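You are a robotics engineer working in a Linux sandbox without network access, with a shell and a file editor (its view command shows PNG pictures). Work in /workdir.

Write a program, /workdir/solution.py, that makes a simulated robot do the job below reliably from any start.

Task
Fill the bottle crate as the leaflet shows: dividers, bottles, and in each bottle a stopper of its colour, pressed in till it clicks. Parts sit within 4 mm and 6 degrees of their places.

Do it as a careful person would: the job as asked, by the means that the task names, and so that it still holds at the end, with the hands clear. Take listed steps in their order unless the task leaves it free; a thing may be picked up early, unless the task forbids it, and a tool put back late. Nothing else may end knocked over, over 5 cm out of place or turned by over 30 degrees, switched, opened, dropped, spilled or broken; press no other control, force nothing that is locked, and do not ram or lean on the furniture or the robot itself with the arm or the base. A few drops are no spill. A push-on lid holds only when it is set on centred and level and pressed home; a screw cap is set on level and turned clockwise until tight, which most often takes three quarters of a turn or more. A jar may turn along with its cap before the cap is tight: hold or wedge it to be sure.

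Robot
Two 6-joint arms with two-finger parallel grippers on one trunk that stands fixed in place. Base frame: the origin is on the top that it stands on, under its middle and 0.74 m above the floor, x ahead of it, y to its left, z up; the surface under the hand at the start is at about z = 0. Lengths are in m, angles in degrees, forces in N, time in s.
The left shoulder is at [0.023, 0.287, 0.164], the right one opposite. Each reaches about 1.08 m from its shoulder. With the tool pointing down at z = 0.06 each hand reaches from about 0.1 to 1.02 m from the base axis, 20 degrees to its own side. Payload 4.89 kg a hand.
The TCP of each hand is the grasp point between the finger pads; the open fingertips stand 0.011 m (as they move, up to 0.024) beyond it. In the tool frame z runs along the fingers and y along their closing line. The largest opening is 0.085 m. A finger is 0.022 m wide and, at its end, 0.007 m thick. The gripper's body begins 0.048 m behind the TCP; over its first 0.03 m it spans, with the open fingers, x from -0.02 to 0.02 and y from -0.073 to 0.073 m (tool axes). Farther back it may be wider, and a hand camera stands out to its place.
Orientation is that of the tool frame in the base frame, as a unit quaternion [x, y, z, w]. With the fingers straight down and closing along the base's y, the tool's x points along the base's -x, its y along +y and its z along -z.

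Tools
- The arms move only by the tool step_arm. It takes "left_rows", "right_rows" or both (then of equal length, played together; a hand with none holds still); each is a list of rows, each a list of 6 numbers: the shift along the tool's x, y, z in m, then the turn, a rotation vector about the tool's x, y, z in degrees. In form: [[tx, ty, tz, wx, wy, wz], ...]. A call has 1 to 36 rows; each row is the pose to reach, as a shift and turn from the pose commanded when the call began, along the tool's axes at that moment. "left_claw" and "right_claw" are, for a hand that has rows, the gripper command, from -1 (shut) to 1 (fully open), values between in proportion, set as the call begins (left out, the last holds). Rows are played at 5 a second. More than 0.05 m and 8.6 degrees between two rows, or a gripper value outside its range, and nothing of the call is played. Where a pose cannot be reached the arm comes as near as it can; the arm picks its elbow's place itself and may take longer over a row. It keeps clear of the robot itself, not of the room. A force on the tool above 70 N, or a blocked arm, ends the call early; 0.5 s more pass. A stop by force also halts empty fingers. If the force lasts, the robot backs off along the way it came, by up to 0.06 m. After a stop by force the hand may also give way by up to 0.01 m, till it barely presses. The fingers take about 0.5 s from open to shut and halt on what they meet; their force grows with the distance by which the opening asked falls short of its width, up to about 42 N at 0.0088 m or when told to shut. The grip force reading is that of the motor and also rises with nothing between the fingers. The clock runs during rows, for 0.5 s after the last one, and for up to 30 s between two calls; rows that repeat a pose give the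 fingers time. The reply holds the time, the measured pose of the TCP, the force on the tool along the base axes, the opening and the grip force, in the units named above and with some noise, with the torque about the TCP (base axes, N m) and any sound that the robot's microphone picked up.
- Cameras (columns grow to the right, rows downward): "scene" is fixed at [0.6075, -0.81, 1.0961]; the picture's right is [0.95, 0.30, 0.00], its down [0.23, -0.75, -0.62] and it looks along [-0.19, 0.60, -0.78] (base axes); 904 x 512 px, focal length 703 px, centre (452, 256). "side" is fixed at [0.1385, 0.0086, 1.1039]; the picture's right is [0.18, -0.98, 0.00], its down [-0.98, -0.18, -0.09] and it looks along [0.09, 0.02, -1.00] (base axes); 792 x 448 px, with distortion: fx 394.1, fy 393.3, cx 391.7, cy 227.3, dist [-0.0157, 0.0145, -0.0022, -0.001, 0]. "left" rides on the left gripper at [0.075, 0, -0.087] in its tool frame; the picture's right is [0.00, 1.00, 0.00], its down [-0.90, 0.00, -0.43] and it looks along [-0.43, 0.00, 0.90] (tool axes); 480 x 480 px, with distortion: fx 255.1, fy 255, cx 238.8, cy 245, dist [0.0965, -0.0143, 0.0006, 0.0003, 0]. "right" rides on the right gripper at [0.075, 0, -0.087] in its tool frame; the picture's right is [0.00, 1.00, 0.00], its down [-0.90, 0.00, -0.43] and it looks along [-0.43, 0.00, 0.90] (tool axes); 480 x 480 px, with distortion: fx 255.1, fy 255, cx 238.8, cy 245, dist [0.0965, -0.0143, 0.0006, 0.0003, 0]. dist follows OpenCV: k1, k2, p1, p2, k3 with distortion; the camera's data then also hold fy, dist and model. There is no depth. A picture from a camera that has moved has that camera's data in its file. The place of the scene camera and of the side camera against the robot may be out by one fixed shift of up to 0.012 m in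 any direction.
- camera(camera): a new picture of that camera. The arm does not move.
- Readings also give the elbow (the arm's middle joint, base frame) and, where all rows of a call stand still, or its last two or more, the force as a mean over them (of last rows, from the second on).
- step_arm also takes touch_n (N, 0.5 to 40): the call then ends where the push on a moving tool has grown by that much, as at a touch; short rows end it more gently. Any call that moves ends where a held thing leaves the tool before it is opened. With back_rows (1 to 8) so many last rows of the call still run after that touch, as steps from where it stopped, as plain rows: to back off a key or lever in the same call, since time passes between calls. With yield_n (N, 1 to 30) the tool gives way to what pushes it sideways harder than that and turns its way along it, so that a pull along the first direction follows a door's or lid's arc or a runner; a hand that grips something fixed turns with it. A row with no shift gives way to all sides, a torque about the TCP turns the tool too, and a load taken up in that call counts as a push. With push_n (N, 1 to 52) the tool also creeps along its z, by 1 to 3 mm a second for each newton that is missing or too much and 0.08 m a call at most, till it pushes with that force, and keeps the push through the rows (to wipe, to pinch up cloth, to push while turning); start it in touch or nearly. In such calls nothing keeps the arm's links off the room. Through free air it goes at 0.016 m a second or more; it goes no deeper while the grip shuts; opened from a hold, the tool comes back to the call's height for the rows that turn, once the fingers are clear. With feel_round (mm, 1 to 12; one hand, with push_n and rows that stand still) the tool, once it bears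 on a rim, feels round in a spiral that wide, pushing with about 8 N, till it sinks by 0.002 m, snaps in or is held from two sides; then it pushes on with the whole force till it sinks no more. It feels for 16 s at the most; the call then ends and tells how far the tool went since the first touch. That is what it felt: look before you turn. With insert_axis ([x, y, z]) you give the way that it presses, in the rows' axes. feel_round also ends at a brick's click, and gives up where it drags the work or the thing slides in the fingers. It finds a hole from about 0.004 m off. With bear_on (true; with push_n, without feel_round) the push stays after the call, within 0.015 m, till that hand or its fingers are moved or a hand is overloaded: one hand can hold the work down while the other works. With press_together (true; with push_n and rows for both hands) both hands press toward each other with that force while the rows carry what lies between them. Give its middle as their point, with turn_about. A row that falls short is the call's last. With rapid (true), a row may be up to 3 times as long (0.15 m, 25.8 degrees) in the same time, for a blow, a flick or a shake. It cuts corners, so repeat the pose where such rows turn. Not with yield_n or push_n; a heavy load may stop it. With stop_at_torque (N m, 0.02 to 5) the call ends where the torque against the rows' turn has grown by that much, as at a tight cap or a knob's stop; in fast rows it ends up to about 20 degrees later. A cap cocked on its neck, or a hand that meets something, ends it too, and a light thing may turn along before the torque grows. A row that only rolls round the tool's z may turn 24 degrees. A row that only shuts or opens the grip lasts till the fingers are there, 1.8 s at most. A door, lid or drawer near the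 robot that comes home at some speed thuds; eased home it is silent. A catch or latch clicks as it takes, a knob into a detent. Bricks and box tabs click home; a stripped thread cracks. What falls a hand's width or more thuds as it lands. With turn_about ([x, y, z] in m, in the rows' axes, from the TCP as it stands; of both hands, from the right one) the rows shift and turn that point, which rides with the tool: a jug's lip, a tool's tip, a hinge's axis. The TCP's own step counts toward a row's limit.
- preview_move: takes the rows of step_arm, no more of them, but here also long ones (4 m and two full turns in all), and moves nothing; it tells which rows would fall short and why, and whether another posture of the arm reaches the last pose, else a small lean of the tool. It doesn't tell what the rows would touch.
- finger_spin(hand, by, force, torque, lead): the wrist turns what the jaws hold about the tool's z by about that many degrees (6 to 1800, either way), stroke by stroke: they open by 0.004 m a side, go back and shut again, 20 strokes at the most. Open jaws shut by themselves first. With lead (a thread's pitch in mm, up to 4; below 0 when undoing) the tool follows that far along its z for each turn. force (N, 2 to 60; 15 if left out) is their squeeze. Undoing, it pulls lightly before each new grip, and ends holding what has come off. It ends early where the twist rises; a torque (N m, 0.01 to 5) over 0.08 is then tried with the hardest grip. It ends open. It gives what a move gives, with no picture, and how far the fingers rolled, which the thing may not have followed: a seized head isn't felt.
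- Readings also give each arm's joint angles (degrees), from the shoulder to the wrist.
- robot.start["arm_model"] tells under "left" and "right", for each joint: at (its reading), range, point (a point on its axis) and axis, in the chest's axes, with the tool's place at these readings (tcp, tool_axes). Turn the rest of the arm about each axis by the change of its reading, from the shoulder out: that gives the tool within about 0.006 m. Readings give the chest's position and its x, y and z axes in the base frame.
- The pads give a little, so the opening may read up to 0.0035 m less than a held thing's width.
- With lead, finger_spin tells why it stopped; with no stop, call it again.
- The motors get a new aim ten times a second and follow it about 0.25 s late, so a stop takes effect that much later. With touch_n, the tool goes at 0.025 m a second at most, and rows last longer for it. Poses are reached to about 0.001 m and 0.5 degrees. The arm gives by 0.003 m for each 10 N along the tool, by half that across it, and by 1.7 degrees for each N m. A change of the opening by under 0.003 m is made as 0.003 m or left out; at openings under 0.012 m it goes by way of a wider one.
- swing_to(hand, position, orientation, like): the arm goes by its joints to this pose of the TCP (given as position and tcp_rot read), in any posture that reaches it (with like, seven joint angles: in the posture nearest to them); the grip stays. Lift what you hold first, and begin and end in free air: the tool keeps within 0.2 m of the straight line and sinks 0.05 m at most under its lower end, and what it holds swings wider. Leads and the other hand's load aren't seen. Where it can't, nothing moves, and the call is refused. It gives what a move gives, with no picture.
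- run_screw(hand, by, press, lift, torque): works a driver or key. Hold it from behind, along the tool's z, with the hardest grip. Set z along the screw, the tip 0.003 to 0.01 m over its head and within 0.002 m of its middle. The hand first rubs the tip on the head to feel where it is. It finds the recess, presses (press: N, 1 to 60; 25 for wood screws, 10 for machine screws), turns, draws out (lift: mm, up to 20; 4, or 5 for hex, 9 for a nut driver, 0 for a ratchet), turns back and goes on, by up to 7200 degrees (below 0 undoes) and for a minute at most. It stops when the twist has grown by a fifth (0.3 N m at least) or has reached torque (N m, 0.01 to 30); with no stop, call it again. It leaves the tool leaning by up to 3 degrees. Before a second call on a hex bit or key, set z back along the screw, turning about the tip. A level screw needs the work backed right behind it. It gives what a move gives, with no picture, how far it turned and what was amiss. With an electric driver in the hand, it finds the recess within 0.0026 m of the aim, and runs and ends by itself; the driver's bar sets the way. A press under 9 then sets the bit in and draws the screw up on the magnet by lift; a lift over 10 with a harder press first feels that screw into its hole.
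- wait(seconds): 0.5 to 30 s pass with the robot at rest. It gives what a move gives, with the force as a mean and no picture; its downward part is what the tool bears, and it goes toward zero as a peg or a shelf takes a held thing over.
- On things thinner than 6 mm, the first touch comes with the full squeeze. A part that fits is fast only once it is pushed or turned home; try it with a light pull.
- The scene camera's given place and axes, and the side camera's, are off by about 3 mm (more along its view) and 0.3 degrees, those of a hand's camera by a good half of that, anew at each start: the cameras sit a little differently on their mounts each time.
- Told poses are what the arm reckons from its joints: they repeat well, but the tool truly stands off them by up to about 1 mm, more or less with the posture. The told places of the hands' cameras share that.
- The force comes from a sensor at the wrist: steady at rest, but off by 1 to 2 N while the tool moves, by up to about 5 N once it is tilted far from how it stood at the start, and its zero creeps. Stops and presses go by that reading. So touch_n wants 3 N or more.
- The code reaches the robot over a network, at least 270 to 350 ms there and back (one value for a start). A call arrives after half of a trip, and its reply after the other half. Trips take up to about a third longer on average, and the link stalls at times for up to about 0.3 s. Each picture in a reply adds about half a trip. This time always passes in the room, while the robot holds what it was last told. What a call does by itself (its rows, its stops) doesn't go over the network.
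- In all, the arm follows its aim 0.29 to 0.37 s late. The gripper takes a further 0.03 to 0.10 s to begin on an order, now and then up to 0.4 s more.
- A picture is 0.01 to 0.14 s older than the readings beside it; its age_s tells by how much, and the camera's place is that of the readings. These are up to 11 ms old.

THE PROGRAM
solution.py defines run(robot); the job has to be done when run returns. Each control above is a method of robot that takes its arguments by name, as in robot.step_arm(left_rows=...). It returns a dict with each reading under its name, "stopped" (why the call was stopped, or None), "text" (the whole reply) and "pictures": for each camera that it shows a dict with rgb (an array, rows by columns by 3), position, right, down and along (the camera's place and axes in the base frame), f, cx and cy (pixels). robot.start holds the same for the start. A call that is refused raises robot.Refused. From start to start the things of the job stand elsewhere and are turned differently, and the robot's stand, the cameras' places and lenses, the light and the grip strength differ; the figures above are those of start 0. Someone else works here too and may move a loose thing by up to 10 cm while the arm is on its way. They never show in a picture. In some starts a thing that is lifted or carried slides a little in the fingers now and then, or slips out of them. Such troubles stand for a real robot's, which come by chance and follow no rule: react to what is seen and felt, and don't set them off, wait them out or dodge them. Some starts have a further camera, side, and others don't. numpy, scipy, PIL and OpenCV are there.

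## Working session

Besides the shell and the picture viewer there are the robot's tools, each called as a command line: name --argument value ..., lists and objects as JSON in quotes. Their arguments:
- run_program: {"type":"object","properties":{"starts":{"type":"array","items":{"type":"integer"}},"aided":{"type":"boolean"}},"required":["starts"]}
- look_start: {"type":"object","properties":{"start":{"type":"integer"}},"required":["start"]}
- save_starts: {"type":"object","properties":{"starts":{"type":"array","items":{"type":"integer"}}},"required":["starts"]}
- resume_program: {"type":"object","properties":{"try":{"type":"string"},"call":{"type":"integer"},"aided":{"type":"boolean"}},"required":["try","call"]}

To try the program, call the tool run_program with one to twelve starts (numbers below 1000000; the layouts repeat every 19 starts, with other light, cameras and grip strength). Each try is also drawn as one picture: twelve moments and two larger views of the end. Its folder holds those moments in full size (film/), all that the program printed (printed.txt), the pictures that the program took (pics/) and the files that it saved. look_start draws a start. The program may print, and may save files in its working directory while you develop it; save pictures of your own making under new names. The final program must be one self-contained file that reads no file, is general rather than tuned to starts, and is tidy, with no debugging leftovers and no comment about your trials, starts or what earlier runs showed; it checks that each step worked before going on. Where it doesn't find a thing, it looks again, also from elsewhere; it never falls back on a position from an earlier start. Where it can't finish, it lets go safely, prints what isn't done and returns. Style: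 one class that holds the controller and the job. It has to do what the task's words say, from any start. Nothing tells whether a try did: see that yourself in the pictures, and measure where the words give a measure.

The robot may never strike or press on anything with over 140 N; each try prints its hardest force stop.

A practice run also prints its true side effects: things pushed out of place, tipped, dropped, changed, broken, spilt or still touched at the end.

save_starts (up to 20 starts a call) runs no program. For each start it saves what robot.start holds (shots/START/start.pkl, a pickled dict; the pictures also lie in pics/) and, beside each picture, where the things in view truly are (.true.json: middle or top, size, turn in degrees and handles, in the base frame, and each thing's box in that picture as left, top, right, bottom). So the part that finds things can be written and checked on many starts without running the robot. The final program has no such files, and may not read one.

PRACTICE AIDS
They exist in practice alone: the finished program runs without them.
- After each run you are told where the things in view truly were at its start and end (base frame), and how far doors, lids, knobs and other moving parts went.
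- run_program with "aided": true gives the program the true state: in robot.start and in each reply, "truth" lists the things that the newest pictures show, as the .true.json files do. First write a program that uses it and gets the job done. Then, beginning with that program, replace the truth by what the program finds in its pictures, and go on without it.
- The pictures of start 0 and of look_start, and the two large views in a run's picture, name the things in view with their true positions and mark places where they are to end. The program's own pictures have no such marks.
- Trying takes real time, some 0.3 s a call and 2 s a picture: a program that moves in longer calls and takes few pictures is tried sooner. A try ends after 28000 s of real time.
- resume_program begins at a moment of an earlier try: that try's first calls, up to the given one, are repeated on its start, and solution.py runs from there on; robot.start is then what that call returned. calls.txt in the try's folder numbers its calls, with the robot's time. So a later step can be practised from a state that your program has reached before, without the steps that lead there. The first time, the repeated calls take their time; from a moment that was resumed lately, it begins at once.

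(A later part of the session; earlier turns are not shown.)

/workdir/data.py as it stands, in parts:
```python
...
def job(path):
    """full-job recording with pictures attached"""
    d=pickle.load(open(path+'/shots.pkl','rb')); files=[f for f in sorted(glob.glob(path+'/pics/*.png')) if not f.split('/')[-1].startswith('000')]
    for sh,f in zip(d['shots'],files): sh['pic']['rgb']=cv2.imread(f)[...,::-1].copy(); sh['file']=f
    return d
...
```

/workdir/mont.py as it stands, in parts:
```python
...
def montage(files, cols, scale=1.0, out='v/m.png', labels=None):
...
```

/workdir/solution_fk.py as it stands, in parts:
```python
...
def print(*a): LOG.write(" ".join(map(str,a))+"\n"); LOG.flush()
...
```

run_program --starts '[0,1,2,3,4,5]' --aided true

```text
start 0: the program ran to its end; ended at 751 s after 330 calls; force stops 0; side effects: none; picture: runs/014_start0/film.png
truly, at the start (base frame, m): slotted divider middle [0.569, -0.204, 0.044], turned -28.0 degrees; slotted divider middle [0.543, -0.254, 0.044], turned -28.0 degrees; cream liqueur bottle middle [0.354, 0.149, 0.075], turned -31.0 degrees; cream liqueur bottle middle [0.482, 0.242, 0.075], turned -45.0 degrees; red liqueur bottle middle [0.185, 0.103, 0.075], turned 0.0 degrees; red liqueur bottle middle [0.518, -0.087, 0.075], turned 8.0 degrees; green liqueur bottle middle [0.096, 0.117, 0.075], turned 156.0 degrees; green liqueur bottle middle [0.196, 0.394, 0.075], turned 75.0 degrees; cream stopper middle [0.161, -0.057, 0.015], turned 79.0 degrees; cream stopper middle [0.157, -0.165, 0.015], turned -65.0 degrees; red stopper middle [0.362, -0.148, 0.015], turned -15.0 degrees; red stopper middle [0.28, -0.414, 0.013], turned 177.0 degrees; green stopper middle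 [0.434, -0.353, 0.015], turned -148.0 degrees; green stopper middle [0.136, -0.108, 0.015], turned -95.0 degrees; divider rack middle [0.556, -0.229, 0.013], turned -28.0 degrees; leaflet middle [0.674, 0.11, 0.133], turned -90.0 degrees
truly, at the end (base frame, m): slotted divider middle [0.358, 0.021, 0.04], turned -180.0 degrees; slotted divider middle [0.358, -0.041, 0.04], turned 0.0 degrees; cream liqueur bottle middle [0.388, 0.053, 0.083], turned -35.0 degrees; cream liqueur bottle middle [0.326, 0.052, 0.083], turned -83.0 degrees; red liqueur bottle middle [0.387, -0.011, 0.083], turned 50.0 degrees; red liqueur bottle middle [0.326, -0.01, 0.083], turned -6.0 degrees; green liqueur bottle middle [0.388, -0.072, 0.083], turned -170.0 degrees; green liqueur bottle middle [0.326, -0.07, 0.083], turned 64.0 degrees; cream stopper middle [0.388, 0.053, 0.159], turned 31.0 degrees; cream stopper middle [0.326, 0.052, 0.159], turned -8.0 degrees; red stopper middle [0.387, -0.011, 0.159], turned -56.0 degrees; red stopper middle [0.326, -0.01, 0.159], turned -55.0 degrees; green stopper middle [0.388, -0.072, 0.159], turned -97.0 degrees; green stopper middle [0.326, -0.07, 0.159], turned -56.0 degrees; bottle crate middle [0.358, -0.01, 0.035], turned -90.0 degrees; divider rack middle [0.556, -0.229, 0.013], turned -28.0 degrees

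start 1: the program ran to its end; ended at 273 s after 116 calls; force stops 0; side effects: none; picture: runs/014_start1/film.png
truly, at the start (base frame, m): slotted divider middle [0.523, -0.112, 0.044], turned -5.0 degrees; slotted divider middle [0.519, -0.168, 0.044], turned -5.0 degrees; cream liqueur bottle middle [0.208, -0.076, 0.075], turned -72.0 degrees; cream liqueur bottle middle [0.235, 0.33, 0.075], turned 3.0 degrees; red liqueur bottle middle [0.419, 0.319, 0.075], turned 69.0 degrees; red liqueur bottle middle [0.178, 0.382, 0.075], turned 176.0 degrees; green liqueur bottle middle [0.324, 0.29, 0.075], turned -178.0 degrees; green liqueur bottle middle [0.217, 0.147, 0.075], turned 85.0 degrees; cream stopper middle [0.385, -0.059, 0.015], turned -160.0 degrees; cream stopper middle [0.52, -0.259, 0.015], turned -161.0 degrees; red stopper middle [0.213, 0.021, 0.015], turned 131.0 degrees; red stopper middle [0.609, -0.033, 0.015], turned -74.0 degrees; green stopper middle [0.099, -0.113, 0.015], turned -15.0 degrees; green stopper middle [0.486, 0.109, 0.015], turned 135.0 degrees; leaflet middle [0.636, 0.218, 0.133], turned -85.0 degrees; divider rack middle [0.521, -0.14, 0.013], turned -5.0 degrees
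truly, at the end (base frame, m): slotted divider middle [0.518, -0.108, 0.044], turned -5.0 degrees; slotted divider middle [0.359, 0.122, 0.04], turned 0.0 degrees; cream liqueur bottle middle [0.208, -0.076, 0.075], turned -72.0 degrees; cream liqueur bottle middle [0.279, 0.619, 0.075], turned 67.0 degrees; red liqueur bottle middle [0.419, 0.319, 0.075], turned 69.0 degrees; red liqueur bottle middle [0.359, 0.48, 0.075], turned 105.0 degrees; green liqueur bottle middle [0.324, 0.29, 0.075], turned -178.0 degrees; green liqueur bottle middle [0.217, 0.147, 0.075], turned 85.0 degrees; cream stopper middle [0.385, -0.059, 0.015], turned -160.0 degrees; cream stopper middle [0.52, -0.259, 0.015], turned -161.0 degrees; red stopper middle [0.213, 0.021, 0.015], turned 131.0 degrees; red stopper middle [0.609, -0.033, 0.015], turned -74.0 degrees; green stopper middle [0.099, -0.113, 0.015], turned -15.0 degrees; green stopper middle [0.486, 0.109, 0.015], turned 135.0 degrees

start 2: the program ran to its end; ended at 782 s after 369 calls; force stops 0; side effects: none; picture: runs/014_start2/film.png
truly, at the start (base frame, m): slotted divider middle [0.532, -0.09, 0.044], turned -2.0 degrees; slotted divider middle [0.531, -0.146, 0.044], turned -2.0 degrees; cream liqueur bottle middle [0.201, 0.105, 0.075], turned 86.0 degrees; cream liqueur bottle middle [0.423, 0.243, 0.075], turned -111.0 degrees; red liqueur bottle middle [0.209, 0.356, 0.075], turned -27.0 degrees; green liqueur bottle middle [0.176, 0.22, 0.075], turned 125.0 degrees; green liqueur bottle middle [0.469, 0.358, 0.075], turned -144.0 degrees; cream stopper middle [0.199, 0.011, 0.015], turned 6.0 degrees; cream stopper middle [0.095, -0.129, 0.015], turned 172.0 degrees; red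 stopper middle [0.614, -0.216, 0.015], turned -141.0 degrees; red stopper middle [0.483, -0.036, 0.015], turned -89.0 degrees; green stopper middle [0.43, -0.25, 0.013], turned 106.0 degrees; green stopper middle [0.266, -0.065, 0.015], turned 41.0 degrees; leaflet middle [0.674, 0.21, 0.133], turned -90.0 degrees; divider rack middle [0.531, -0.118, 0.013], turned -2.0 degrees; stopper block middle [0.34, -0.206, 0.01], turned -81.0 degrees
truly, at the end (base frame, m): slotted divider middle [0.359, 0.12, 0.04], turned 0.0 degrees; slotted divider middle [0.359, 0.058, 0.04], turned 0.0 degrees; cream liqueur bottle middle [0.39, 0.151, 0.083], turned 75.0 degrees; cream liqueur bottle middle [0.329, 0.15, 0.083], turned -106.0 degrees; red liqueur bottle middle [0.39, 0.089, 0.083], turned -26.0 degrees; red liqueur bottle middle [0.327, 0.089, 0.083], turned 59.0 degrees; green liqueur bottle middle [0.39, 0.029, 0.083], turned 91.0 degrees; green liqueur bottle middle [0.329, 0.027, 0.083], turned 169.0 degrees; cream stopper middle [0.329, 0.15, 0.159], turned -124.0 degrees; cream stopper middle [0.39, 0.151, 0.159], turned -159.0 degrees; red stopper middle [0.39, 0.089, 0.159], turned -123.0 degrees; red stopper middle [0.327, 0.089, 0.159], turned -87.0 degrees; green stopper middle [0.329, 0.027, 0.159], turned 142.0 degrees; green stopper middle [0.39, 0.029, 0.159], turned -7.0 degrees; bottle crate middle [0.359, 0.089, 0.035], turned -90.0 degrees; stopper block middle [0.34, -0.206, 0.01], turned -81.0 degrees

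start 3: the program ran to its end; ended at 559 s after 262 calls; force stops 0; side effects: crate stopper2 is still touched; picture: runs/014_start3/film.png
truly, at the start (base frame, m): slotted divider middle [0.415, -0.205, 0.044], turned 9.0 degrees; slotted divider middle [0.424, -0.261, 0.044], turned 9.0 degrees; cream liqueur bottle middle [0.332, 0.193, 0.075], turned 10.0 degrees; cream liqueur bottle middle [0.398, 0.319, 0.075], turned 125.0 degrees; red liqueur bottle middle [0.188, -0.002, 0.075], turned -19.0 degrees; red liqueur bottle middle [0.5, 0.101, 0.075], turned 72.0 degrees; green liqueur bottle middle [0.218, 0.11, 0.075], turned 38.0 degrees; green liqueur bottle middle [0.207, 0.3, 0.075], turned -61.0 degrees; cream stopper middle [0.337, -0.333, 0.015], turned 99.0 degrees; cream stopper middle [0.385, -0.478, 0.015], turned -125.0 degrees; red stopper middle [0.342, -0.185, 0.015], turned -169.0 degrees; red stopper middle [0.155, -0.069, 0.015], turned 4.0 degrees; green stopper middle [0.2, -0.388, 0.015], turned -123.0 degrees; green stopper middle [0.483, -0.109, 0.015], turned -160.0 degrees; leaflet middle [0.648, 0.143, 0.133], turned -91.0 degrees; bottle crate middle [0.36, -0.01, 0.035], turned -90.0 degrees
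truly, at the end (base frame, m): slotted divider middle [0.36, 0.021, 0.04], turned 0.0 degrees; slotted divider middle [0.36, -0.041, 0.04], turned 0.0 degrees; cream liqueur bottle middle [0.391, 0.052, 0.083], turned -1.0 degrees; cream liqueur bottle middle [0.329, 0.052, 0.083], turned 115.0 degrees; red liqueur bottle middle [0.391, -0.011, 0.083], turned -82.0 degrees; red liqueur bottle middle [0.329, -0.011, 0.083], turned 65.0 degrees; green liqueur bottle middle [0.393, -0.073, 0.083], turned 13.0 degrees; green liqueur bottle middle [0.329, -0.073, 0.083], turned -111.0 degrees; cream stopper middle [0.329, 0.052, 0.159], turned 99.0 degrees; cream stopper middle [0.391, 0.052, 0.159], turned -55.0 degrees; red stopper middle [0.341, -0.185, 0.06], turned -170.0 degrees; red stopper middle [0.391, -0.011, 0.159], turned 25.0 degrees; green stopper middle [0.2, -0.388, 0.015], turned -123.0 degrees; green stopper middle [0.483, -0.109, 0.015], turned -160.0 degrees; divider rack middle [0.42, -0.233, 0.013], turned 9.0 degrees; stopper block middle [0.219, -0.24, 0.01], turned -101.0 degrees

start 4: the program ran to its end; ended at 786 s after 378 calls; force stops 0; side effects: none; picture: runs/014_start4/film.png
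truly, at the start (base frame, m): slotted divider middle [0.528, -0.208, 0.044], turned -31.0 degrees; slotted divider middle [0.499, -0.255, 0.044], turned -31.0 degrees; cream liqueur bottle middle [0.269, 0.092, 0.075], turned 120.0 degrees; cream liqueur bottle middle [0.259, 0.324, 0.075], turned -70.0 degrees; red liqueur bottle middle [0.192, 0.194, 0.075], turned -164.0 degrees; red liqueur bottle middle [0.438, 0.023, 0.075], turned 69.0 degrees; green liqueur bottle middle [0.167, 0.063, 0.075], turned -145.0 degrees; green liqueur bottle middle [0.389, 0.149, 0.075], turned -64.0 degrees; cream stopper middle [0.016, -0.124, 0.015], turned -173.0 degrees; cream stopper middle [0.476, -0.05, 0.015], turned -23.0 degrees; red stopper middle [0.123, -0.059, 0.015], turned 3.0 degrees; red stopper middle [0.405, -0.375, 0.015], turned 117.0 degrees; green stopper middle [0.374, -0.238, 0.015], turned -119.0 degrees; green stopper middle [0.149, -0.325, 0.015], turned -96.0 degrees; leaflet middle [0.619, 0.125, 0.133], turned -89.0 degrees; divider rack middle [0.514, -0.232, 0.013], turned -31.0 degrees
truly, at the end (base frame, m): slotted divider middle [0.31, -0.091, 0.04], turned 0.0 degrees; slotted divider middle [0.309, -0.029, 0.04], turned 0.0 degrees; cream liqueur bottle middle [0.34, 0.002, 0.083], turned 121.0 degrees; cream liqueur bottle middle [0.28, 0.002, 0.083], turned -129.0 degrees; red liqueur bottle middle [0.278, -0.06, 0.083], turned 174.0 degrees; red liqueur bottle middle [0.34, -0.06, 0.083], turned 89.0 degrees; green liqueur bottle middle [0.341, -0.121, 0.083], turned -144.0 degrees; green liqueur bottle middle [0.277, -0.124, 0.083], turned -100.0 degrees; cream stopper middle [0.28, 0.002, 0.159], turned -106.0 degrees; cream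 stopper middle [0.34, 0.002, 0.159], turned 11.0 degrees; red stopper middle [0.278, -0.06, 0.159], turned 78.0 degrees; red stopper middle [0.34, -0.06, 0.159], turned 167.0 degrees; green stopper middle [0.341, -0.121, 0.159], turned -121.0 degrees; green stopper middle [0.277, -0.124, 0.159], turned -102.0 degrees; bottle crate middle [0.309, -0.06, 0.035], turned -90.0 degrees

start 5: the program ran to its end; ended at 678 s after 316 calls; force stops 0; side effects: none; picture: runs/014_start5/film.png
truly, at the start (base frame, m): slotted divider middle [0.486, -0.009, 0.044], turned -11.0 degrees; slotted divider middle [0.476, -0.064, 0.044], turned -11.0 degrees; cream liqueur bottle middle [0.364, 0.39, 0.075], turned 64.0 degrees; cream liqueur bottle middle [0.354, 0.579, 0.075], turned 93.0 degrees; red liqueur bottle middle [0.505, 0.426, 0.075], turned 169.0 degrees; red liqueur bottle middle [0.207, 0.612, 0.075], turned 30.0 degrees; green liqueur bottle middle [0.327, 0.483, 0.075], turned 71.0 degrees; green liqueur bottle middle [0.446, 0.547, 0.075], turned 138.0 degrees; cream stopper middle [0.196, -0.125, 0.015], turned -36.0 degrees; red stopper middle [0.483, -0.167, 0.015], turned -87.0 degrees; red stopper middle [0.236, 0.202, 0.015], turned -153.0 degrees; green stopper middle [0.484, 0.121, 0.015], turned 5.0 degrees; green stopper middle [0.35, 0.041, 0.015], turned 24.0 degrees; bottle crate middle [0.36, 0.19, 0.035], turned -90.0 degrees; divider rack middle [0.481, -0.036, 0.013], turned -11.0 degrees; stopper block middle [0.314, -0.085, 0.01], turned -90.0 degrees
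truly, at the end (base frame, m): slotted divider middle [0.357, 0.159, 0.04], turned 0.0 degrees; slotted divider middle [0.358, 0.221, 0.04], turned 0.0 degrees; cream liqueur bottle middle [0.39, 0.252, 0.083], turned 32.0 degrees; cream liqueur bottle middle [0.327, 0.252, 0.083], turned 32.0 degrees; red liqueur bottle middle [0.39, 0.192, 0.083], turned 91.0 degrees; red liqueur bottle middle [0.328, 0.192, 0.083], turned -80.0 degrees; green liqueur bottle middle [0.326, 0.128, 0.083], turned 31.0 degrees; green liqueur bottle middle [0.39, 0.128, 0.083], turned 69.0 degrees; cream stopper middle [0.39, 0.252, 0.159], turned 1.0 degrees; cream stopper middle [0.327, 0.252, 0.159], turned 112.0 degrees; red stopper middle [0.39, 0.192, 0.159], turned -54.0 degrees; red stopper middle [0.328, 0.192, 0.159], turned 167.0 degrees; green stopper middle [0.326, 0.128, 0.159], turned -35.0 degrees; green stopper middle [0.39, 0.128, 0.159], turned 45.0 degrees; stopper block middle [0.314, -0.085, 0.01], turned -90.0 degrees; bottle crate middle [0.358, 0.19, 0.035], turned -90.0 degrees
```

```bash
cd /workdir && for s in 0 1 2 3 4 5; do echo == $s; grep -E "Trying|Not done|CRASH|END|GHOST|put_down|could not" runs/014_start$s/log.txt | cut -c1-150 | uniq -c | head -20; done
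```

```text
== 0
      1       new  crate#9 [0.359, -0.006] notruth GHOST
      1 Trying again: the divider stopped 62 mm above its seat.
      1 END t 750.2 cpu 63
== 1
      1 Trying again: the divider slipped out of the fingers.
      1       new  divider#379 [0.533, -0.161] notruth GHOST
      1 Trying again: the divider does not show where it should be.
      2   put_down
     17 Trying again: no divider can be reached.
      1 Not done: divider, cream bottle, cream bottle, red bottle, red bottle, green bottle, green bottle, cream stopper, cream stopper, red stopper, red stop
      1 END t 272.6 cpu 58
== 2
      1       new  rack#61 [0.531, -0.121] notruth GHOST
      1 Trying again: the stopper does not show where it should be.
      1 Trying again: the fingers met something on their way to the stopper.
      1   put_down
      1       new cream bottle#1142 [0.561, 0.179] notruth GHOST
      1 END t 782.1 cpu 88
== 3
      1       new  block#56 [0.216, -0.239] notruth GHOST
      1   put_down
      1 Trying again: there is no way to put the stopper down.
      3 Trying again: no free way to the stopper's seat.
      1   put_down
      1 Trying again: there is no way to put the stopper down.
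      1   put_down
      1 Trying again: there is no way to put the stopper down.
      1   put_down
      1 Trying again: there is no way to put the stopper down.
      1   put_down
      1 Trying again: there is no way to put the stopper down.
      1   put_down
      1 Trying again: there is no way to put the stopper down.
      1   put_down
      1 Trying again: there is no way to put the stopper down.
      1   put_down
      1 Trying again: there is no way to put the stopper down.
      1   put_down
      1 Trying again: there is no way to put the stopper down.
== 4
      1       new  crate#8 [0.309, -0.04] notruth GHOST
      1       new cream stopper#869 [0.535, -0.055] notruth GHOST
      1 Trying again: the stopper does not show where it should be.
      1   put_down
      3 Trying again: the stopper stopped 8 mm above its seat.
      1   put_down
      1 END t 785.7 cpu 89
== 5
      1       new  crate#53 [0.391, 0.162] notruth GHOST
      1       new  rack#59 [0.482, -0.039] notruth GHOST
      1       new cream stopper#166 [0.71, 0.112] notruth GHOST
      1 END t 677.8 cpu 64
```

```bash
cd /workdir && awk '/STEP divider/{c++} c>=2' runs/014_start1/log.txt | grep -v "^    #.* [lr] n" | cut -c1-170 | head -70
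```

```text
STEP divider None [0.031, 0.0] cpu 21
  pick right divider [0.517, -0.106] lean 15 cost 0.83
    #69 picture 14 right
      gone  divider#303 [0.517, -0.106] err [-1.4, 2.2, 0.0] tilt 0.0/9 dyaw -2.4
      new  divider#379 [0.533, -0.161] notruth GHOST
  measure divider#303 False share -1.00 moved [0.0, 0.0, 0.0] err [-1.4, 2.2, 0.0] tilt 0.0/9 dyaw -2.4
Trying again: the divider does not show where it should be.
  pick right bottle [0.178, 0.384] lean 15 cost 1.82
    #77 picture 15 right
  measure bottle#172 True share 0.86 moved [2.5, -0.1, 0.0] err [2.1, 1.7, 0.0] tilt 0.0/0
  put_down
    #84 picture 16 right
  measure_load bottle share 0.64 change [-0.9, 1.1, -0.2, -0.2, 0.6, 0.0] err [1.3, 0.0, 0.9] tilt 0.8/1
    #89 picture 17 right
  measure bottle#172 True share 0.79 moved [0.9, 0.2, 0.0] err [1.9, 0.2, 0.0] tilt 0.0/0
  pick left bottle [0.236, 0.331] lean 15 cost 1.80
    #95 picture 18 left
  measure bottle#23 True share 0.79 moved [-1.1, 0.6, 0.0] err [0.3, 2.1, 0.0] tilt 0.0/0
  put_down
    #102 picture 19 left
  measure_load bottle share 0.78 change [-0.7, 1.8, 0.4, 0.2, 0.1, -0.0] err [-1.0, 1.1, 1.7] tilt 0.3/0
    #107 picture 20 left
  measure bottle#23 True share 0.77 moved [-1.3, 0.2, 0.0] err [-0.3, 1.2, 0.0] tilt 0.0/0
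Trying again: no divider can be reached.
Trying again: no divider can be reached.
Trying again: no divider can be reached.
Trying again: no divider can be reached.
Trying again: no divider can be reached.
Trying again: no divider can be reached.
Trying again: no divider can be reached.
Trying again: no divider can be reached.
Trying again: no divider can be reached.
Trying again: no divider can be reached.
Trying again: no divider can be reached.
Trying again: no divider can be reached.
Trying again: no divider can be reached.
Trying again: no divider can be reached.
Trying again: no divider can be reached.
Trying again: no divider can be reached.
Trying again: no divider can be reached.
Not done: divider, cream bottle, cream bottle, red bottle, red bottle, green bottle, green bottle, cream stopper, cream stopper, red stopper, red stopper, green stopper, 
END t 272.6 cpu 58
```

```bash
cd /workdir && awk '/STEP divider/{c++} c==1' runs/014_start1/log.txt | cut -c1-190 | head -70; ls runs/014_start1/pics | head -30 | tr '\n' ' '; cat mont.py; cat data.py
```

```text
STEP divider None [-0.031, 0.0] cpu 14
    #38 t90.0 r n12 {'right_claw': -0.48} [0.5249, -0.1166, 0.1449] e [-0.4, -0.5, -0.0, -0.0, 0.1, -0.2] F [0.3, 0.6, 0.1] T [-0.1, 0.04, 0.0] w 0.0224 
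  pick right divider [0.527, -0.116] lean 15 cost 1.23
    #39 picture 9 right
      new  rack#279 [0.521, -0.14] err [0.1, 0.3, 0.0] tilt 0.0/0 
  measure divider#53 True share 0.76 moved [-1.4, -0.8, 0.1] err [0.4, -0.6, 0.1] tilt 0.0/0 dyaw -0.0
    #40 t92.5 r n2 {} [0.5157, -0.1112, 0.1243] e [-0.0, 0.7, 0.5, -0.0, 0.1, -0.0] F [0.3, 0.2, 0.6] T [-0.03, 0.03, -0.01] w 0.0224 
    #41 t95.4 r n10 {'touch_n': 5} [0.5034, -0.1115, 0.0769] e [-0.4, 0.1, 0.4, 0.1, 0.1, -0.1] F [0.1, 0.2, -0.4] T [-0.03, 0.04, -0.01] w 0.0224 
    #42 t97.1 r n3 {'right_claw': -1.0} [0.5035, -0.1116, 0.0771] e [-0.5, -0.0, 0.2, 0.1, 0.1, -0.1] F [-0.1, 0.5, 0.3] T [-0.02, 0.02, 0.01] w 0.0061 
    #43 t99.0 r n4 {} [0.5032, -0.1118, 0.1077] e [-0.0, -0.3, -0.3, 0.1, 0.1, -0.1] F [-0.2, 0.3, -0.3] T [-0.04, -0.01, -0.03] w 0.0 stopped in row 4 (right hand): the held thing left the 
Trying again: the divider slipped out of the fingers.
    #44 t100.7 r n3 {'right_claw': -0.67} [0.5032, -0.1118, 0.1075] e [-0.1, 0.0, 0.2, -0.0, 0.0, 0.0] F [0.3, 0.0, -0.4] T [-0.02, 0.05, -0.04] w 0.0141 
    #45 t102.2 r n3 {} [0.5029, -0.1117, 0.1454] e [0.4, 0.1, -0.3, -0.0, -0.1, -0.0] F [0.4, 0.7, -0.8] T [-0.09, 0.08, 0.0] w 0.0141 
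    #47 t109.6 r n12 {'right_claw': 1.0} [0.5898, -0.0001, 0.3697] e [0.0, 0.2, 0.3, -0.1, 0.0, 0.1] F [1.0, 1.1, -1.8] T [-0.25, 0.14, -0.06] w 0.0851 
    #48 picture 10 right
      new  divider#303 [0.522, -0.108] err [4.0, -0.1, 0.0] tilt 0.0/9 dyaw -3.2 
    #50 t115.5 r n12 {'right_claw': -0.48} [0.5184, -0.1668, 0.1446] e [0.2, -0.3, 0.4, -0.1, -0.1, 0.2] F [-0.2, 0.2, 0.0] T [-0.05, -0.02, 0.0] w 0.022 
  pick right divider [0.521, -0.167] lean 15 cost 1.34
    #51 picture 11 right
  measure divider#52 True share 0.93 moved [-2.3, -0.5, -0.6] err [-0.4, -0.4, -0.6] tilt 0.0/0 dyaw 0.1
    #52 t118.3 r n2 {} [0.5101, -0.1675, 0.124] e [0.8, 0.2, 0.3, -0.0, -0.1, -0.1] F [0.3, 0.3, -0.4] T [-0.04, 0.08, 0.01] w 0.022 
    #53 t121.2 r n10 {'touch_n': 5} [0.4992, -0.1666, 0.0763] e [-0.1, 0.3, 0.5, -0.0, -0.1, -0.1] F [0.0, 0.0, 0.2] T [-0.01, 0.02, -0.01] w 0.022 
    #54 t123.0 r n3 {'right_claw': -1.0} [0.4991, -0.1667, 0.0764] e [0.0, 0.2, 0.4, -0.0, -0.1, -0.1] F [0.0, 0.3, 0.3] T [-0.05, 0.02, -0.01] w 0.0061 
    #55 t124.7 r n4 {} [0.4987, -0.1668, 0.1067] e [0.5, 0.1, 0.2, -0.0, -0.1, -0.1] F [-0.2, 0.4, -0.7] T [-0.07, -0.01, -0.02] w 0.0061 
  insert
    #57 t129.4 r n17 {} [0.3508, 0.1047, 0.1652] e [0.3, 0.5, 0.2, -0.2, 0.1, 0.2] F [0.2, -0.2, -1.0] T [0.02, 0.04, -0.02] w 0.0061 
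    #58 picture 12 right
  measure crate#12 True share 0.90 moved [0.1, 0.4, 0.3] err [-0.0, -0.0, 0.3] tilt 0.0/0 dyaw 0.1
  measure_load divider share 0.89 change [-0.3, -0.0, -1.2, -0.0, -0.1, 0.0] err [0.6, -0.1, -2.1] tilt 0.2/0 dyaw 0.1
    #59 t132.2 r n3 {} [0.3355, 0.121, 0.1488] e [-0.2, 0.0, 0.2, 0.0, 0.0, 0.0] F [0.1, -0.2, -0.1] T [0.02, 0.04, -0.03] w 0.0061 
    #60 t140.5 r n36 {'touch_n': 4} [0.3391, 0.1211, 0.1268] e [0.1, 0.2, -0.1, -0.1, -0.1, -0.1] F [-0.2, -0.5, -0.2] T [0.05, -0.01, -0.01] w 0.0061 
    #61 t141.6 r n1 {'touch_n': 4} [0.3391, 0.1211, 0.1257] e [0.1, 0.2, 0.1, -0.1, -0.1, -0.1] F [0.1, -0.1, -0.4] T [0.0, 0.01, -0.01] w 0.0061 
    #62 t145.7 r n16 {'touch_n': 20} [0.339, 0.121, 0.0799] e [0.2, 0.1, -0.0, -0.1, -0.1, -0.1] F [0.4, -0.2, -0.4] T [0.03, 0.08, 0.0] w 0.0061 
    #63 t148.8 r n11 {'touch_n': 5} [0.3393, 0.1215, 0.0725] e [0.6, 0.6, -2.6, -0.1, -0.2, -0.1] F [0.1, -0.1, 0.9] T [0.0, -0.03, -0.01] w 0.0061 stopped in row 11 (right) TOUCH's line, as
    #64 t150.5 r n3 {'right_claw': -0.48} [0.3393, 0.1215, 0.0725] e [-0.0, 0.0, -0.0, 0.0, -0.0, 0.0] F [0.2, 0.4, 0.3] T [-0.05, 0.03, 0.01] w 0.022 
    #65 t152.5 r n5 {} [0.3583, 0.121, 0.1406] e [-0.8, -0.4, -0.7, 0.0, -0.0, -0.0] F [0.1, -0.1, 0.0] T [0.01, 0.01, -0.01] w 0.022 
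    #66 picture 13 right
  measure divider#52 True share 0.93 moved [-2.4, 0.1, 1.3] err [-1.5, -0.9, 1.5] tilt 0.0/0 dyaw 0.3
000_left.json 000_left.png 000_right.json 000_right.png 000_scene.json 000_scene.png 000_side.json 000_side.png 003_left.json 003_left.png 007_right.json 007_right.png 011_left.json 011_left.png 015_right.json 015_right.png 023_left.json 023_left.png 033_right.json 033_right.png 038_right.json 038_right.png 043_left.json 043_left.png 047_right.json 047_right.png 051_right.json 051_right.png 065_right.json 065_right.png import sys, cv2, numpy as np
def montage(files, cols, scale=1.0, out='v/m.png', labels=None):
    ims=[cv2.imread(f) if isinstance(f,str) else f for f in files]
    ims=[cv2.resize(i,None,fx=scale,fy=scale,interpolation=cv2.INTER_AREA if scale<1 else cv2.INTER_CUBIC) for i in ims]
    h=max(i.shape[0] for i in ims); w=max(i.shape[1] for i in ims)
    rows=(len(ims)+cols-1)//cols
    M=np.zeros((rows*h,cols*w,3),np.uint8)
    for k,i in enumerate(ims):
        i=i.copy()
        lab = labels[k] if labels else (files[k] if isinstance(files[k],str) else str(k))
        cv2.putText(i,str(lab)[-40:],(4,14),cv2.FONT_HERSHEY_SIMPLEX,0.45,(0,255,255),1,cv2.LINE_AA)
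        M[(k//cols)*h:(k//cols)*h+i.shape[0],(k%cols)*w:(k%cols)*w+i.shape[1]]=i
    cv2.imwrite(out,M)
if __name__=='__main__':
    montage(sys.argv[4:],int(sys.argv[2]),float(sys.argv[3]),sys.argv[1])
import pickle,glob,re,numpy as np,cv2
def runs():
    out={}
    for f in sorted(glob.glob('runs/00[57]_start*/shots.pkl')):
        out[int(re.search(r'start(\d+)',f).group(1))]=f
    return dict(sorted(out.items()))
def load(s): return pickle.load(open(runs()[s],'rb'))
def alltruth(d):
    T={}
    for r in [d['start']]+d['shots']:
        for t in r['truth']:
            if not any(u['name']==t['name'] and np.linalg.norm(np.subtract(u['centre'],t['centre']))<.01 for u in T.values()): T[len(T)]=t
    return list(T.values())
def bgr(p): return np.ascontiguousarray(p['rgb'][...,::-1])
from types import SimpleNamespace
def filler(d,cls=None):
    import core
    c=(cls or core.CrateFiller)(SimpleNamespace(start=d['start']))
    for h in c.HANDS:
        v=c.view_from(h,c.joints(h),c.measured(h)); v.rgb=d['start']['pictures'][h]['rgb']; c.calibrate(v)
    return c
def mkview(c,sh):
    c.state=sh['state']; h=sh['hand']; p=sh['pic']
    v=c.view_from(h,c.joints(h),c.lens_pose(p)@np.linalg.inv(c.told_mount[h])); v.rgb=p['rgb']; return v
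PAL={'table':(50,50,70),'divider':(0,110,255),'wood':(255,120,0),'paper':(150,150,150),'red':(0,0,255),'green':(0,220,0),'cream':(255,255,255)}
def classimg(v):
    im=np.zeros(v.rgb.shape,np.float32)
    for k,col in PAL.items():
        m=v.maps[k][...,None]; im=im*(1-m)+m*np.array(col)
    im[~v.free]*=0.3
    return np.uint8(im)
def compare(c,T):
    """matches things with truth: returns list of (name, err mm, tilt pair), missing, ghosts"""
    out=[];miss=[];used=[]
    for t in T:
        w=t['name'].split(); kind=w[-1]; col=w[0] if kind in('bottle','stopper') else None
        C=[x for x in c.known(kind,col) if x not in used]
        d=[np.array(t['centre'])-c.apply(x.pose,[0,0,t['size'][2]/2]) for x in C]
        n=[np.linalg.norm(v) for v in d]
        if C and min(n)<(0.08 if kind=='leaflet' else 0.03):
            i=int(np.argmin(n)); x=C[i]; used.append(x)
            out.append((kind,col,np.round(-d[i]*1e3,1),round(float((c.yaw_of(x.pose)-t['yaw']+90)%180-90),1),int(round(c.tilt_of(x.pose))),t['tilt'],x))
        else: miss.append((t['name'],t['centre'][:2]))
    return out,miss,[(x.kind,x.colour,np.round(x.pose[:2,3],2).tolist(),int(c.tilt_of(x.pose))) for x in c.things if x not in used]
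def overlay(c,v,things=None):
    im=np.ascontiguousarray(np.uint8(255*(v.rgb[...,::-1]/255)**0.8))
    for x in things or c.things:
        for sh in c.shapes_of([x]):
            if np.max((sh-v.lens[:3,3])@v.lens[:3,2])>0:
                cv2.polylines(im,[cv2.convexHull(np.int32(np.clip(c.project(v,sh),-3000,3000)*16))],True,(255,255,0) if x.kind!='stopper' else (255,0,255),1,cv2.LINE_AA,4)
    return im
def job(path):
    """full-job recording with pictures attached"""
    d=pickle.load(open(path+'/shots.pkl','rb')); files=[f for f in sorted(glob.glob(path+'/pics/*.png')) if not f.split('/')[-1].startswith('000')]
    for sh,f in zip(d['shots'],files): sh['pic']['rgb']=cv2.imread(f)[...,::-1].copy(); sh['file']=f
    return d
def restore(c,sh):
    """puts the recorded map into a filler; returns the view"""
    c.things=[]
    for kind,col,P,serial in sh['things']: x=c.new_thing(kind,col); x.pose=P.copy(); x.serial=serial; c.things.append(x)
    c.held=dict.fromkeys(c.HANDS); h=sh['hand']
    v=mkview(c,sh)
    if sh['held']:
        x=[t for t in c.things if t.serial==sh['held'][0]][0]; c.held[h]=SimpleNamespace(thing=x,grip=sh['held'][1].copy(),width=c.opening(h)); x.pose=v.tool@c.held[h].grip
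    for x in c.things:
        x.packed=x.kind in('divider','bottle','stopper') and x not in c.loads() and any(np.all(np.abs(np.linalg.solve(k.pose,x.pose)[:2,3])<c.CRATE[:2]/2) for k in c.known('crate'))
    for k in c.known('crate'): c.crate_frame=k.pose
    c.classify(v); c.chart(v); return v
def zoom(im,centre,w,s):
    x,y=np.clip(np.int32(centre)-w//2,0,np.array(im.shape[1::-1])-w); return cv2.resize(im[y:y+w,x:x+w],None,fx=s,fy=s,interpolation=cv2.INTER_CUBIC),np.array([x,y])
```

```bash
cd /workdir && python3 -c "
import data,mont,cv2,numpy as np
d=data.job('runs/014_start1')
ims=[np.ascontiguousarray(np.uint8(255*(d['shots'][i]['pic']['rgb'][...,::-1]/255)**.8)) for i in (9,10,11,14)]
mont.montage(ims,2,1.0,'v/m.png',['9','10','11','14'])
for i in (10,11,14,15):
  print(i,[ (t['name'],t['centre'],t['tilt'],t['yaw']) for t in d['shots'][i]['truth'] if 'divider' in t['name']])
"
```

```text
10 [('slotted divider', [0.518, -0.108, 0.044], 9, -5.0), ('slotted divider', [0.519, -0.168, 0.044], 0, -5.0), ('divider rack', [0.521, -0.14, 0.013], 0, -5.0)]
11 [('slotted divider', [0.518, -0.108, 0.044], 9, -5.0), ('slotted divider', [0.519, -0.168, 0.044], 0, -5.0), ('divider rack', [0.521, -0.14, 0.013], 0, -5.0)]
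14 [('slotted divider', [0.518, -0.108, 0.044], 9, -5.0), ('slotted divider', [0.359, 0.122, 0.04], 0, 0.0), ('divider rack', [0.521, -0.14, 0.013], 0, -5.0)]
15 [('slotted divider', [0.518, -0.108, 0.044], 9, -5.0), ('slotted divider', [0.359, 0.122, 0.04], 0, 0.0)]
```

View /workdir/v/m.png

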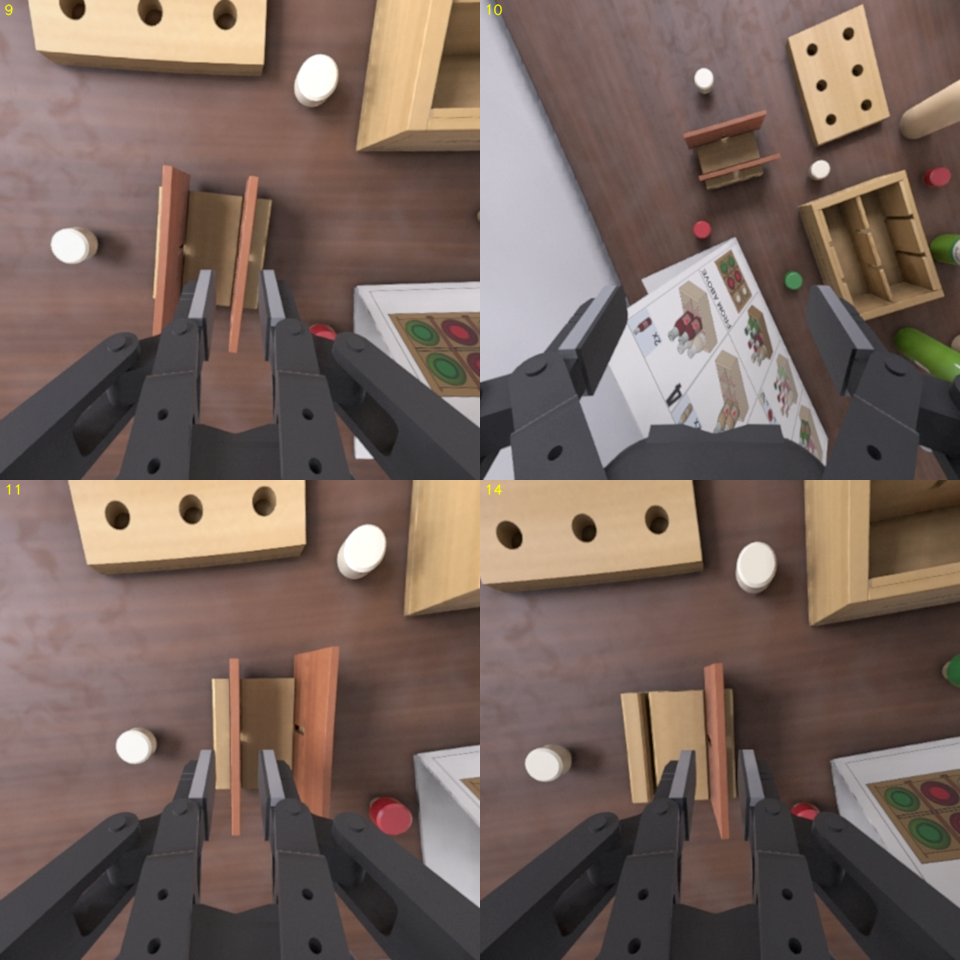

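```bash
cd /workdir && grep -n -B32 -m1 "no way to put" runs/014_start3/log.txt | cut -c1-190; echo; grep -n -B8 -A48 -m1 "does not show" runs/014_start2/log.txt | sed -e 's/ e \[.*\] w / w /' | cut -c1-170
```

```text
291-  measure_load stopper share 0.85 change [0.2, -0.9, -1.8, 0.9, 0.2, -0.0] err [0.1, -0.2, 0.2] tilt 1.2/0
292-    #235 t491.0 l n5 {} [0.3899, -0.0125, 0.2066] e [-0.6, -0.6, 0.5, 0.0, 0.4, -0.2] F [-0.4, -0.1, -0.1] T [0.03, -0.07, 0.01] w 0.0301 
293-    #236 t495.1 l n16 {'touch_n': 4} [0.3891, -0.0123, 0.1924] e [-0.8, -0.4, -0.3, 0.0, 0.4, -0.2] F [0.5, 0.2, -0.4] T [0.02, -0.01, 0.02] w 0.0301 
294-    #237 t496.2 l n1 {'touch_n': 5} [0.3882, -0.0128, 0.1904] e [0.2, -0.1, -0.3, 0.0, 0.4, -0.2] F [0.7, -0.1, -0.9] T [0.06, 0.03, 0.02] w 0.0301 
295-    #238 t498.6 l n11 {'touch_n': 5} [0.3887, -0.0123, 0.1864] e [-0.6, -0.1, -6.3, 0.0, 0.4, -0.2] F [0.5, 0.1, 0.3] T [0.04, -0.01, 0.0] w 0.0301 stopped in row 8 (left) TOUCH's line, 
296-    #239 t500.4 l n3 {'left_claw': 0.08} [0.3887, -0.0123, 0.1864] e [-0.0, -0.0, -0.0, 0.0, 0.0, 0.0] F [0.1, -0.3, -0.2] T [0.03, -0.01, 0.0] w 0.0465 
297-    #240 t502.1 l n4 {} [0.3876, -0.0131, 0.2415] e [0.9, 0.2, -0.1, -0.0, 0.0, 0.0] F [-0.3, -0.4, -1.4] T [0.04, -0.05, 0.0] w 0.0465 
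298-    #241 picture 40 left
299-  measure stopper#77 True share 0.74 moved [1.3, 1.4, -0.9] err [0.5, 0.9, -2.7] tilt 0.0/0
300-  press
301-    #243 t505.2 l n4 {'left_claw': -1.0} [0.3914, -0.0106, 0.2175] e [0.4, -0.3, 0.3, -0.3, 0.0, 0.2] F [0.0, -0.2, -0.7] T [0.02, 0.0, 0.04] w 0.0 
302-    #244 t507.8 l n10 {'touch_n': 4} [0.3913, -0.0108, 0.1992] e [0.6, -0.4, -9.4, -0.1, -0.0, 0.2] F [0.0, -0.6, 0.0] T [0.1, 0.0, 0.01] w 0.0 stopped in row 9 (left) TOUCH's line, as f
303-    #245 t510.4 l n8 {'push_n': 12} [0.3916, -0.0105, 0.199] e [-0.4, 0.0, 0.2, 0.2, 0.1, -0.0] F [-0.9, -1.0, 11.1] T [0.01, 0.0, 0.0] w 0.0 
304-    #246 t512.9 l n8 {'push_n': 22} [0.3921, -0.011, 0.1987] e [-0.4, -0.7, 0.5, 0.4, 0.0, -0.0] F [-2.4, -0.4, 22.4] T [0.09, 0.06, 0.0] w 0.0 
305-    #247 t515.4 l n8 {'push_n': 32} [0.3924, -0.0115, 0.1979] e [-0.3, -1.3, 1.3, 0.5, 0.1, -0.0] F [-3.7, 1.2, 31.6] T [0.09, 0.11, 0.0] w 0.0 heard: snap
306-    #248 t517.0 l n3 {} [0.3911, -0.0093, 0.2216] e [-0.3, 0.8, 16.2, -0.1, -0.0, -0.3] F [-0.1, -0.3, -1.4] T [0.04, -0.01, 0.0] w 0.0 
307-STEP stopper red [0.0, -0.031] cpu 52
308-    #250 t529.0 l n28 {'left_claw': 0.08} [0.3382, -0.1384, 0.2466] e [0.3, 0.2, -0.4, -0.2, -0.1, 0.1] F [1.0, -0.2, -1.4] T [0.03, 0.04, 0.08] w 0.0459 
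309-    #251 t533.2 l n16 {'left_claw': 0.08} [0.2911, -0.1863, 0.0589] e [-0.0, 0.8, 0.1, -0.0, 0.2, -0.1] F [0.4, -0.5, -0.9] T [0.01, -0.04, 0.11] w 0.0459 
310-  pick left stopper [0.342, -0.185] lean 45 cost 3.87
311-    #252 picture 41 left
312-  measure stopper#181 True share 0.81 moved [0.3, -0.7, 0.0] err [0.2, -0.7, -0.0] tilt 180.0/180
313-    #254 t546.9 l n22 {'left_claw': 0.08} [0.3743, -0.2032, 0.0711] e [0.1, 0.5, -0.8, 0.2, 0.2, 0.0] F [-1.1, -0.1, -0.2] T [0.03, -0.14, -0.05] w 0.0459 
314-  pick left stopper [0.342, -0.186] lean 30 cost 3.36
315-    #255 picture 42 left
316-  measure stopper#181 True share 0.73 moved [0.1, -0.5, 0.0] err [0.2, -1.3, 0.0] tilt 180.0/180
317-    #256 t550.4 l n1 {} [0.3682, -0.1979, 0.0571] e [0.1, 0.1, -1.1, 0.2, 0.2, 0.1] F [-1.1, -0.1, -0.2] T [0.02, -0.15, -0.03] w 0.0459 
318-    #257 t552.9 l n8 {'touch_n': 5} [0.3499, -0.1904, 0.0243] e [-0.1, 0.8, -1.7, 0.1, 0.2, 0.1] F [-1.6, 1.2, 1.8] T [-0.01, -0.16, -0.05] w 0.0459 
319-    #258 t554.6 l n3 {'left_claw': -1.0} [0.3505, -0.1907, 0.0258] e [-0.2, 0.8, -3.3, 0.2, 0.4, 0.3] F [-0.1, -1.9, 7.2] T [0.03, -0.14, -0.07] w 0.0291 
320-    #259 t556.2 l n3 {} [0.3498, -0.1897, 0.0479] e [0.5, -0.6, 3.0, -0.1, -0.1, -0.1] F [-1.4, -0.1, -0.5] T [0.01, -0.16, -0.06] w 0.0291 
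321-  put_down
322-    PREVIEW left hand would fall (row 25: the arm would meet the robot's body; short by 0.018 m and 0.0 degrees; no clear posture reaches the last pose from here; it does with the too
323:Trying again: there is no way to put the stopper down.

223-  measure bottle#5 True share 0.80 moved [0.9, -0.9, 0.0] err [-0.1, -1.3, -0.2] tilt 0.0/0
224-STEP stopper cream [-0.062, 0.031] cpu 36
225-    #182 t397.0 l n10 {'left_claw': 0.08} [0.1976, 0.011, 0.0942] w 0.0461 
226-  pick left stopper [0.198, 0.01] lean 0 cost 0.20
227-    #183 picture 33 left
228-      gone cream stopper#38 [0.198, 0.01] notruth
229-      new cream stopper#680 [0.177, 0.048] err [-0.7, -1.4, -2.0] tilt 180.0/174 
230-  measure stopper#38 False share -1.00 moved [0.0, 0.0, 0.0] notruth
231:Trying again: the stopper does not show where it should be.
232-    #184 t400.0 l n3 {'left_claw': 0.41} [0.1976, 0.011, 0.0944] w 0.06 
233-    #185 t401.1 l n1 {} [0.1976, 0.011, 0.0944] w 0.06 
234-    #188 t405.5 r n8 {} [0.0712, -0.2218, 0.6594] w 0.0461 
235-    #190 t407.9 l n6 {'left_claw': 0.08} [0.0924, -0.1301, 0.0945] w 0.0461 
236-  pick left stopper [0.094, -0.131] lean 0 cost 0.29
237-    #191 picture 34 left
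238-  measure stopper#73 True share 0.82 moved [0.3, -0.1, 0.0] err [-0.5, -1.7, 0.0] tilt 0.0/0
239-    #192 t412.0 l n3 {} [0.0937, -0.1302, 0.0778] w 0.0461 
240-    #193 t414.6 l n8 {'touch_n': 5} [0.0939, -0.1307, 0.0386] w 0.0461 
241-    #194 t416.3 l n3 {'left_claw': -1.0} [0.094, -0.1312, 0.0392] w 0.0299 
242-    #195 t417.8 l n3 {} [0.094, -0.1312, 0.0649] w 0.0299 
243-  insert
244-    #197 t424.2 l n25 {} [0.3885, 0.152, 0.2469] w 0.0299 
245-    #198 picture 35 left
246-  measure bottle#15 True share 0.84 moved [0.2, -0.7, 0.0] err [-0.6, -1.0, 0.2] tilt 0.0/0
247-  measure_load stopper share 0.84 change [0.7, 0.0, -1.7, 0.0, -0.8, -0.0] err [-1.5, -2.2, -1.2] tilt 0.7/0
248-    #199 t427.0 l n5 {} [0.3888, 0.151, 0.2067] w 0.0299 
249-    #200 t431.1 l n16 {'touch_n': 4} [0.3889, 0.1507, 0.1923] w 0.0299 
250-    #201 t432.2 l n1 {'touch_n': 5} [0.389, 0.1506, 0.1903] w 0.0299 
251-    #202 t434.8 l n11 {'touch_n': 5} [0.3888, 0.1505, 0.1853] w 0.0299 stopped in row 9 (left) TOUCH's line, as far along as the tool got
252-    #203 t436.5 l n3 {'left_claw': 0.08} [0.3889, 0.1506, 0.1853] w 0.0464 
253-    #204 t438.2 l n4 {} [0.3895, 0.1522, 0.2402] w 0.0464 
254-    #205 picture 36 left
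255-  measure stopper#73 True share 0.82 moved [-0.3, -1.2, 1.0] err [-0.8, -2.2, -0.9] tilt 0.0/0
256-  press
257-    #207 t441.4 l n4 {'left_claw': -1.0} [0.3899, 0.1505, 0.2173] w 0.0 
258-    #208 t444.0 l n10 {'touch_n': 4} [0.3899, 0.1501, 0.1993] w 0.0 stopped in row 9 (left) TOUCH's line, as far along as the tool got
259-    #209 t446.5 l n8 {'push_n': 12} [0.39, 0.1502, 0.1991] w 0.0 
260-    #210 t449.0 l n8 {'push_n': 22} [0.3905, 0.1496, 0.1987] w 0.0 
261-    #211 t451.5 l n8 {'push_n': 32} [0.3905, 0.1499, 0.1979] w 0.0 heard: snap
262-    #212 t453.1 l n3 {} [0.3885, 0.15, 0.2234] w 0.0 
263-STEP stopper cream [-0.062, -0.031] cpu 42
264-    #215 t463.7 l n15 {} [0.1218, 0.2284, 0.6595] w 0.0 
265-    #217 t468.7 r n19 {'right_claw': 0.08} [0.1938, 0.0939, 0.0579] w 0.0461 
266-  pick right stopper [0.177, 0.048] lean 45 cost 3.66
267-    #218 picture 37 right
268-  measure stopper#680 True share 0.81 moved [0.5, -1.2, 0.0] err [-1.3, -0.1, 0.0] tilt 180.0/180
269-    #219 t472.9 r n2 {} [0.1871, 0.0828, 0.0461] w 0.0461 
270-    #220 t475.5 r n8 {'touch_n': 5} [0.1821, 0.0614, 0.0231] w 0.0461 stopped in row 8 (right) TOUCH's line, as far along as the tool got
271-Trying again: the fingers met something on their way to the stopper.
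272-    #221 t477.5 r n3 {'right_claw': 0.41} [0.1822, 0.0615, 0.0231] w 0.06 
273-    #222 t479.0 r n3 {} [0.1819, 0.061, 0.0588] w 0.06 
274-    #224 t491.4 r n29 {'right_claw': 0.08} [0.1772, 0.0821, 0.0706] w 0.0461 
275-  pick right stopper [0.179, 0.046] lean 30 cost 3.24
276-    #225 picture 38 right
277-  measure stopper#680 True share 0.82 moved [0.1, -2.9, -0.0] err [-1.2, -3.0, -0.0] tilt 180.0/180
278-    #226 t495.4 r n2 {} [0.1775, 0.0714, 0.0561] w 0.0461 
279-    #227 t498.2 r n8 {'touch_n': 5} [0.1788, 0.052, 0.0244] w 0.0461 stopped in row 8 (right) TOUCH's line, as far along as the tool got
```

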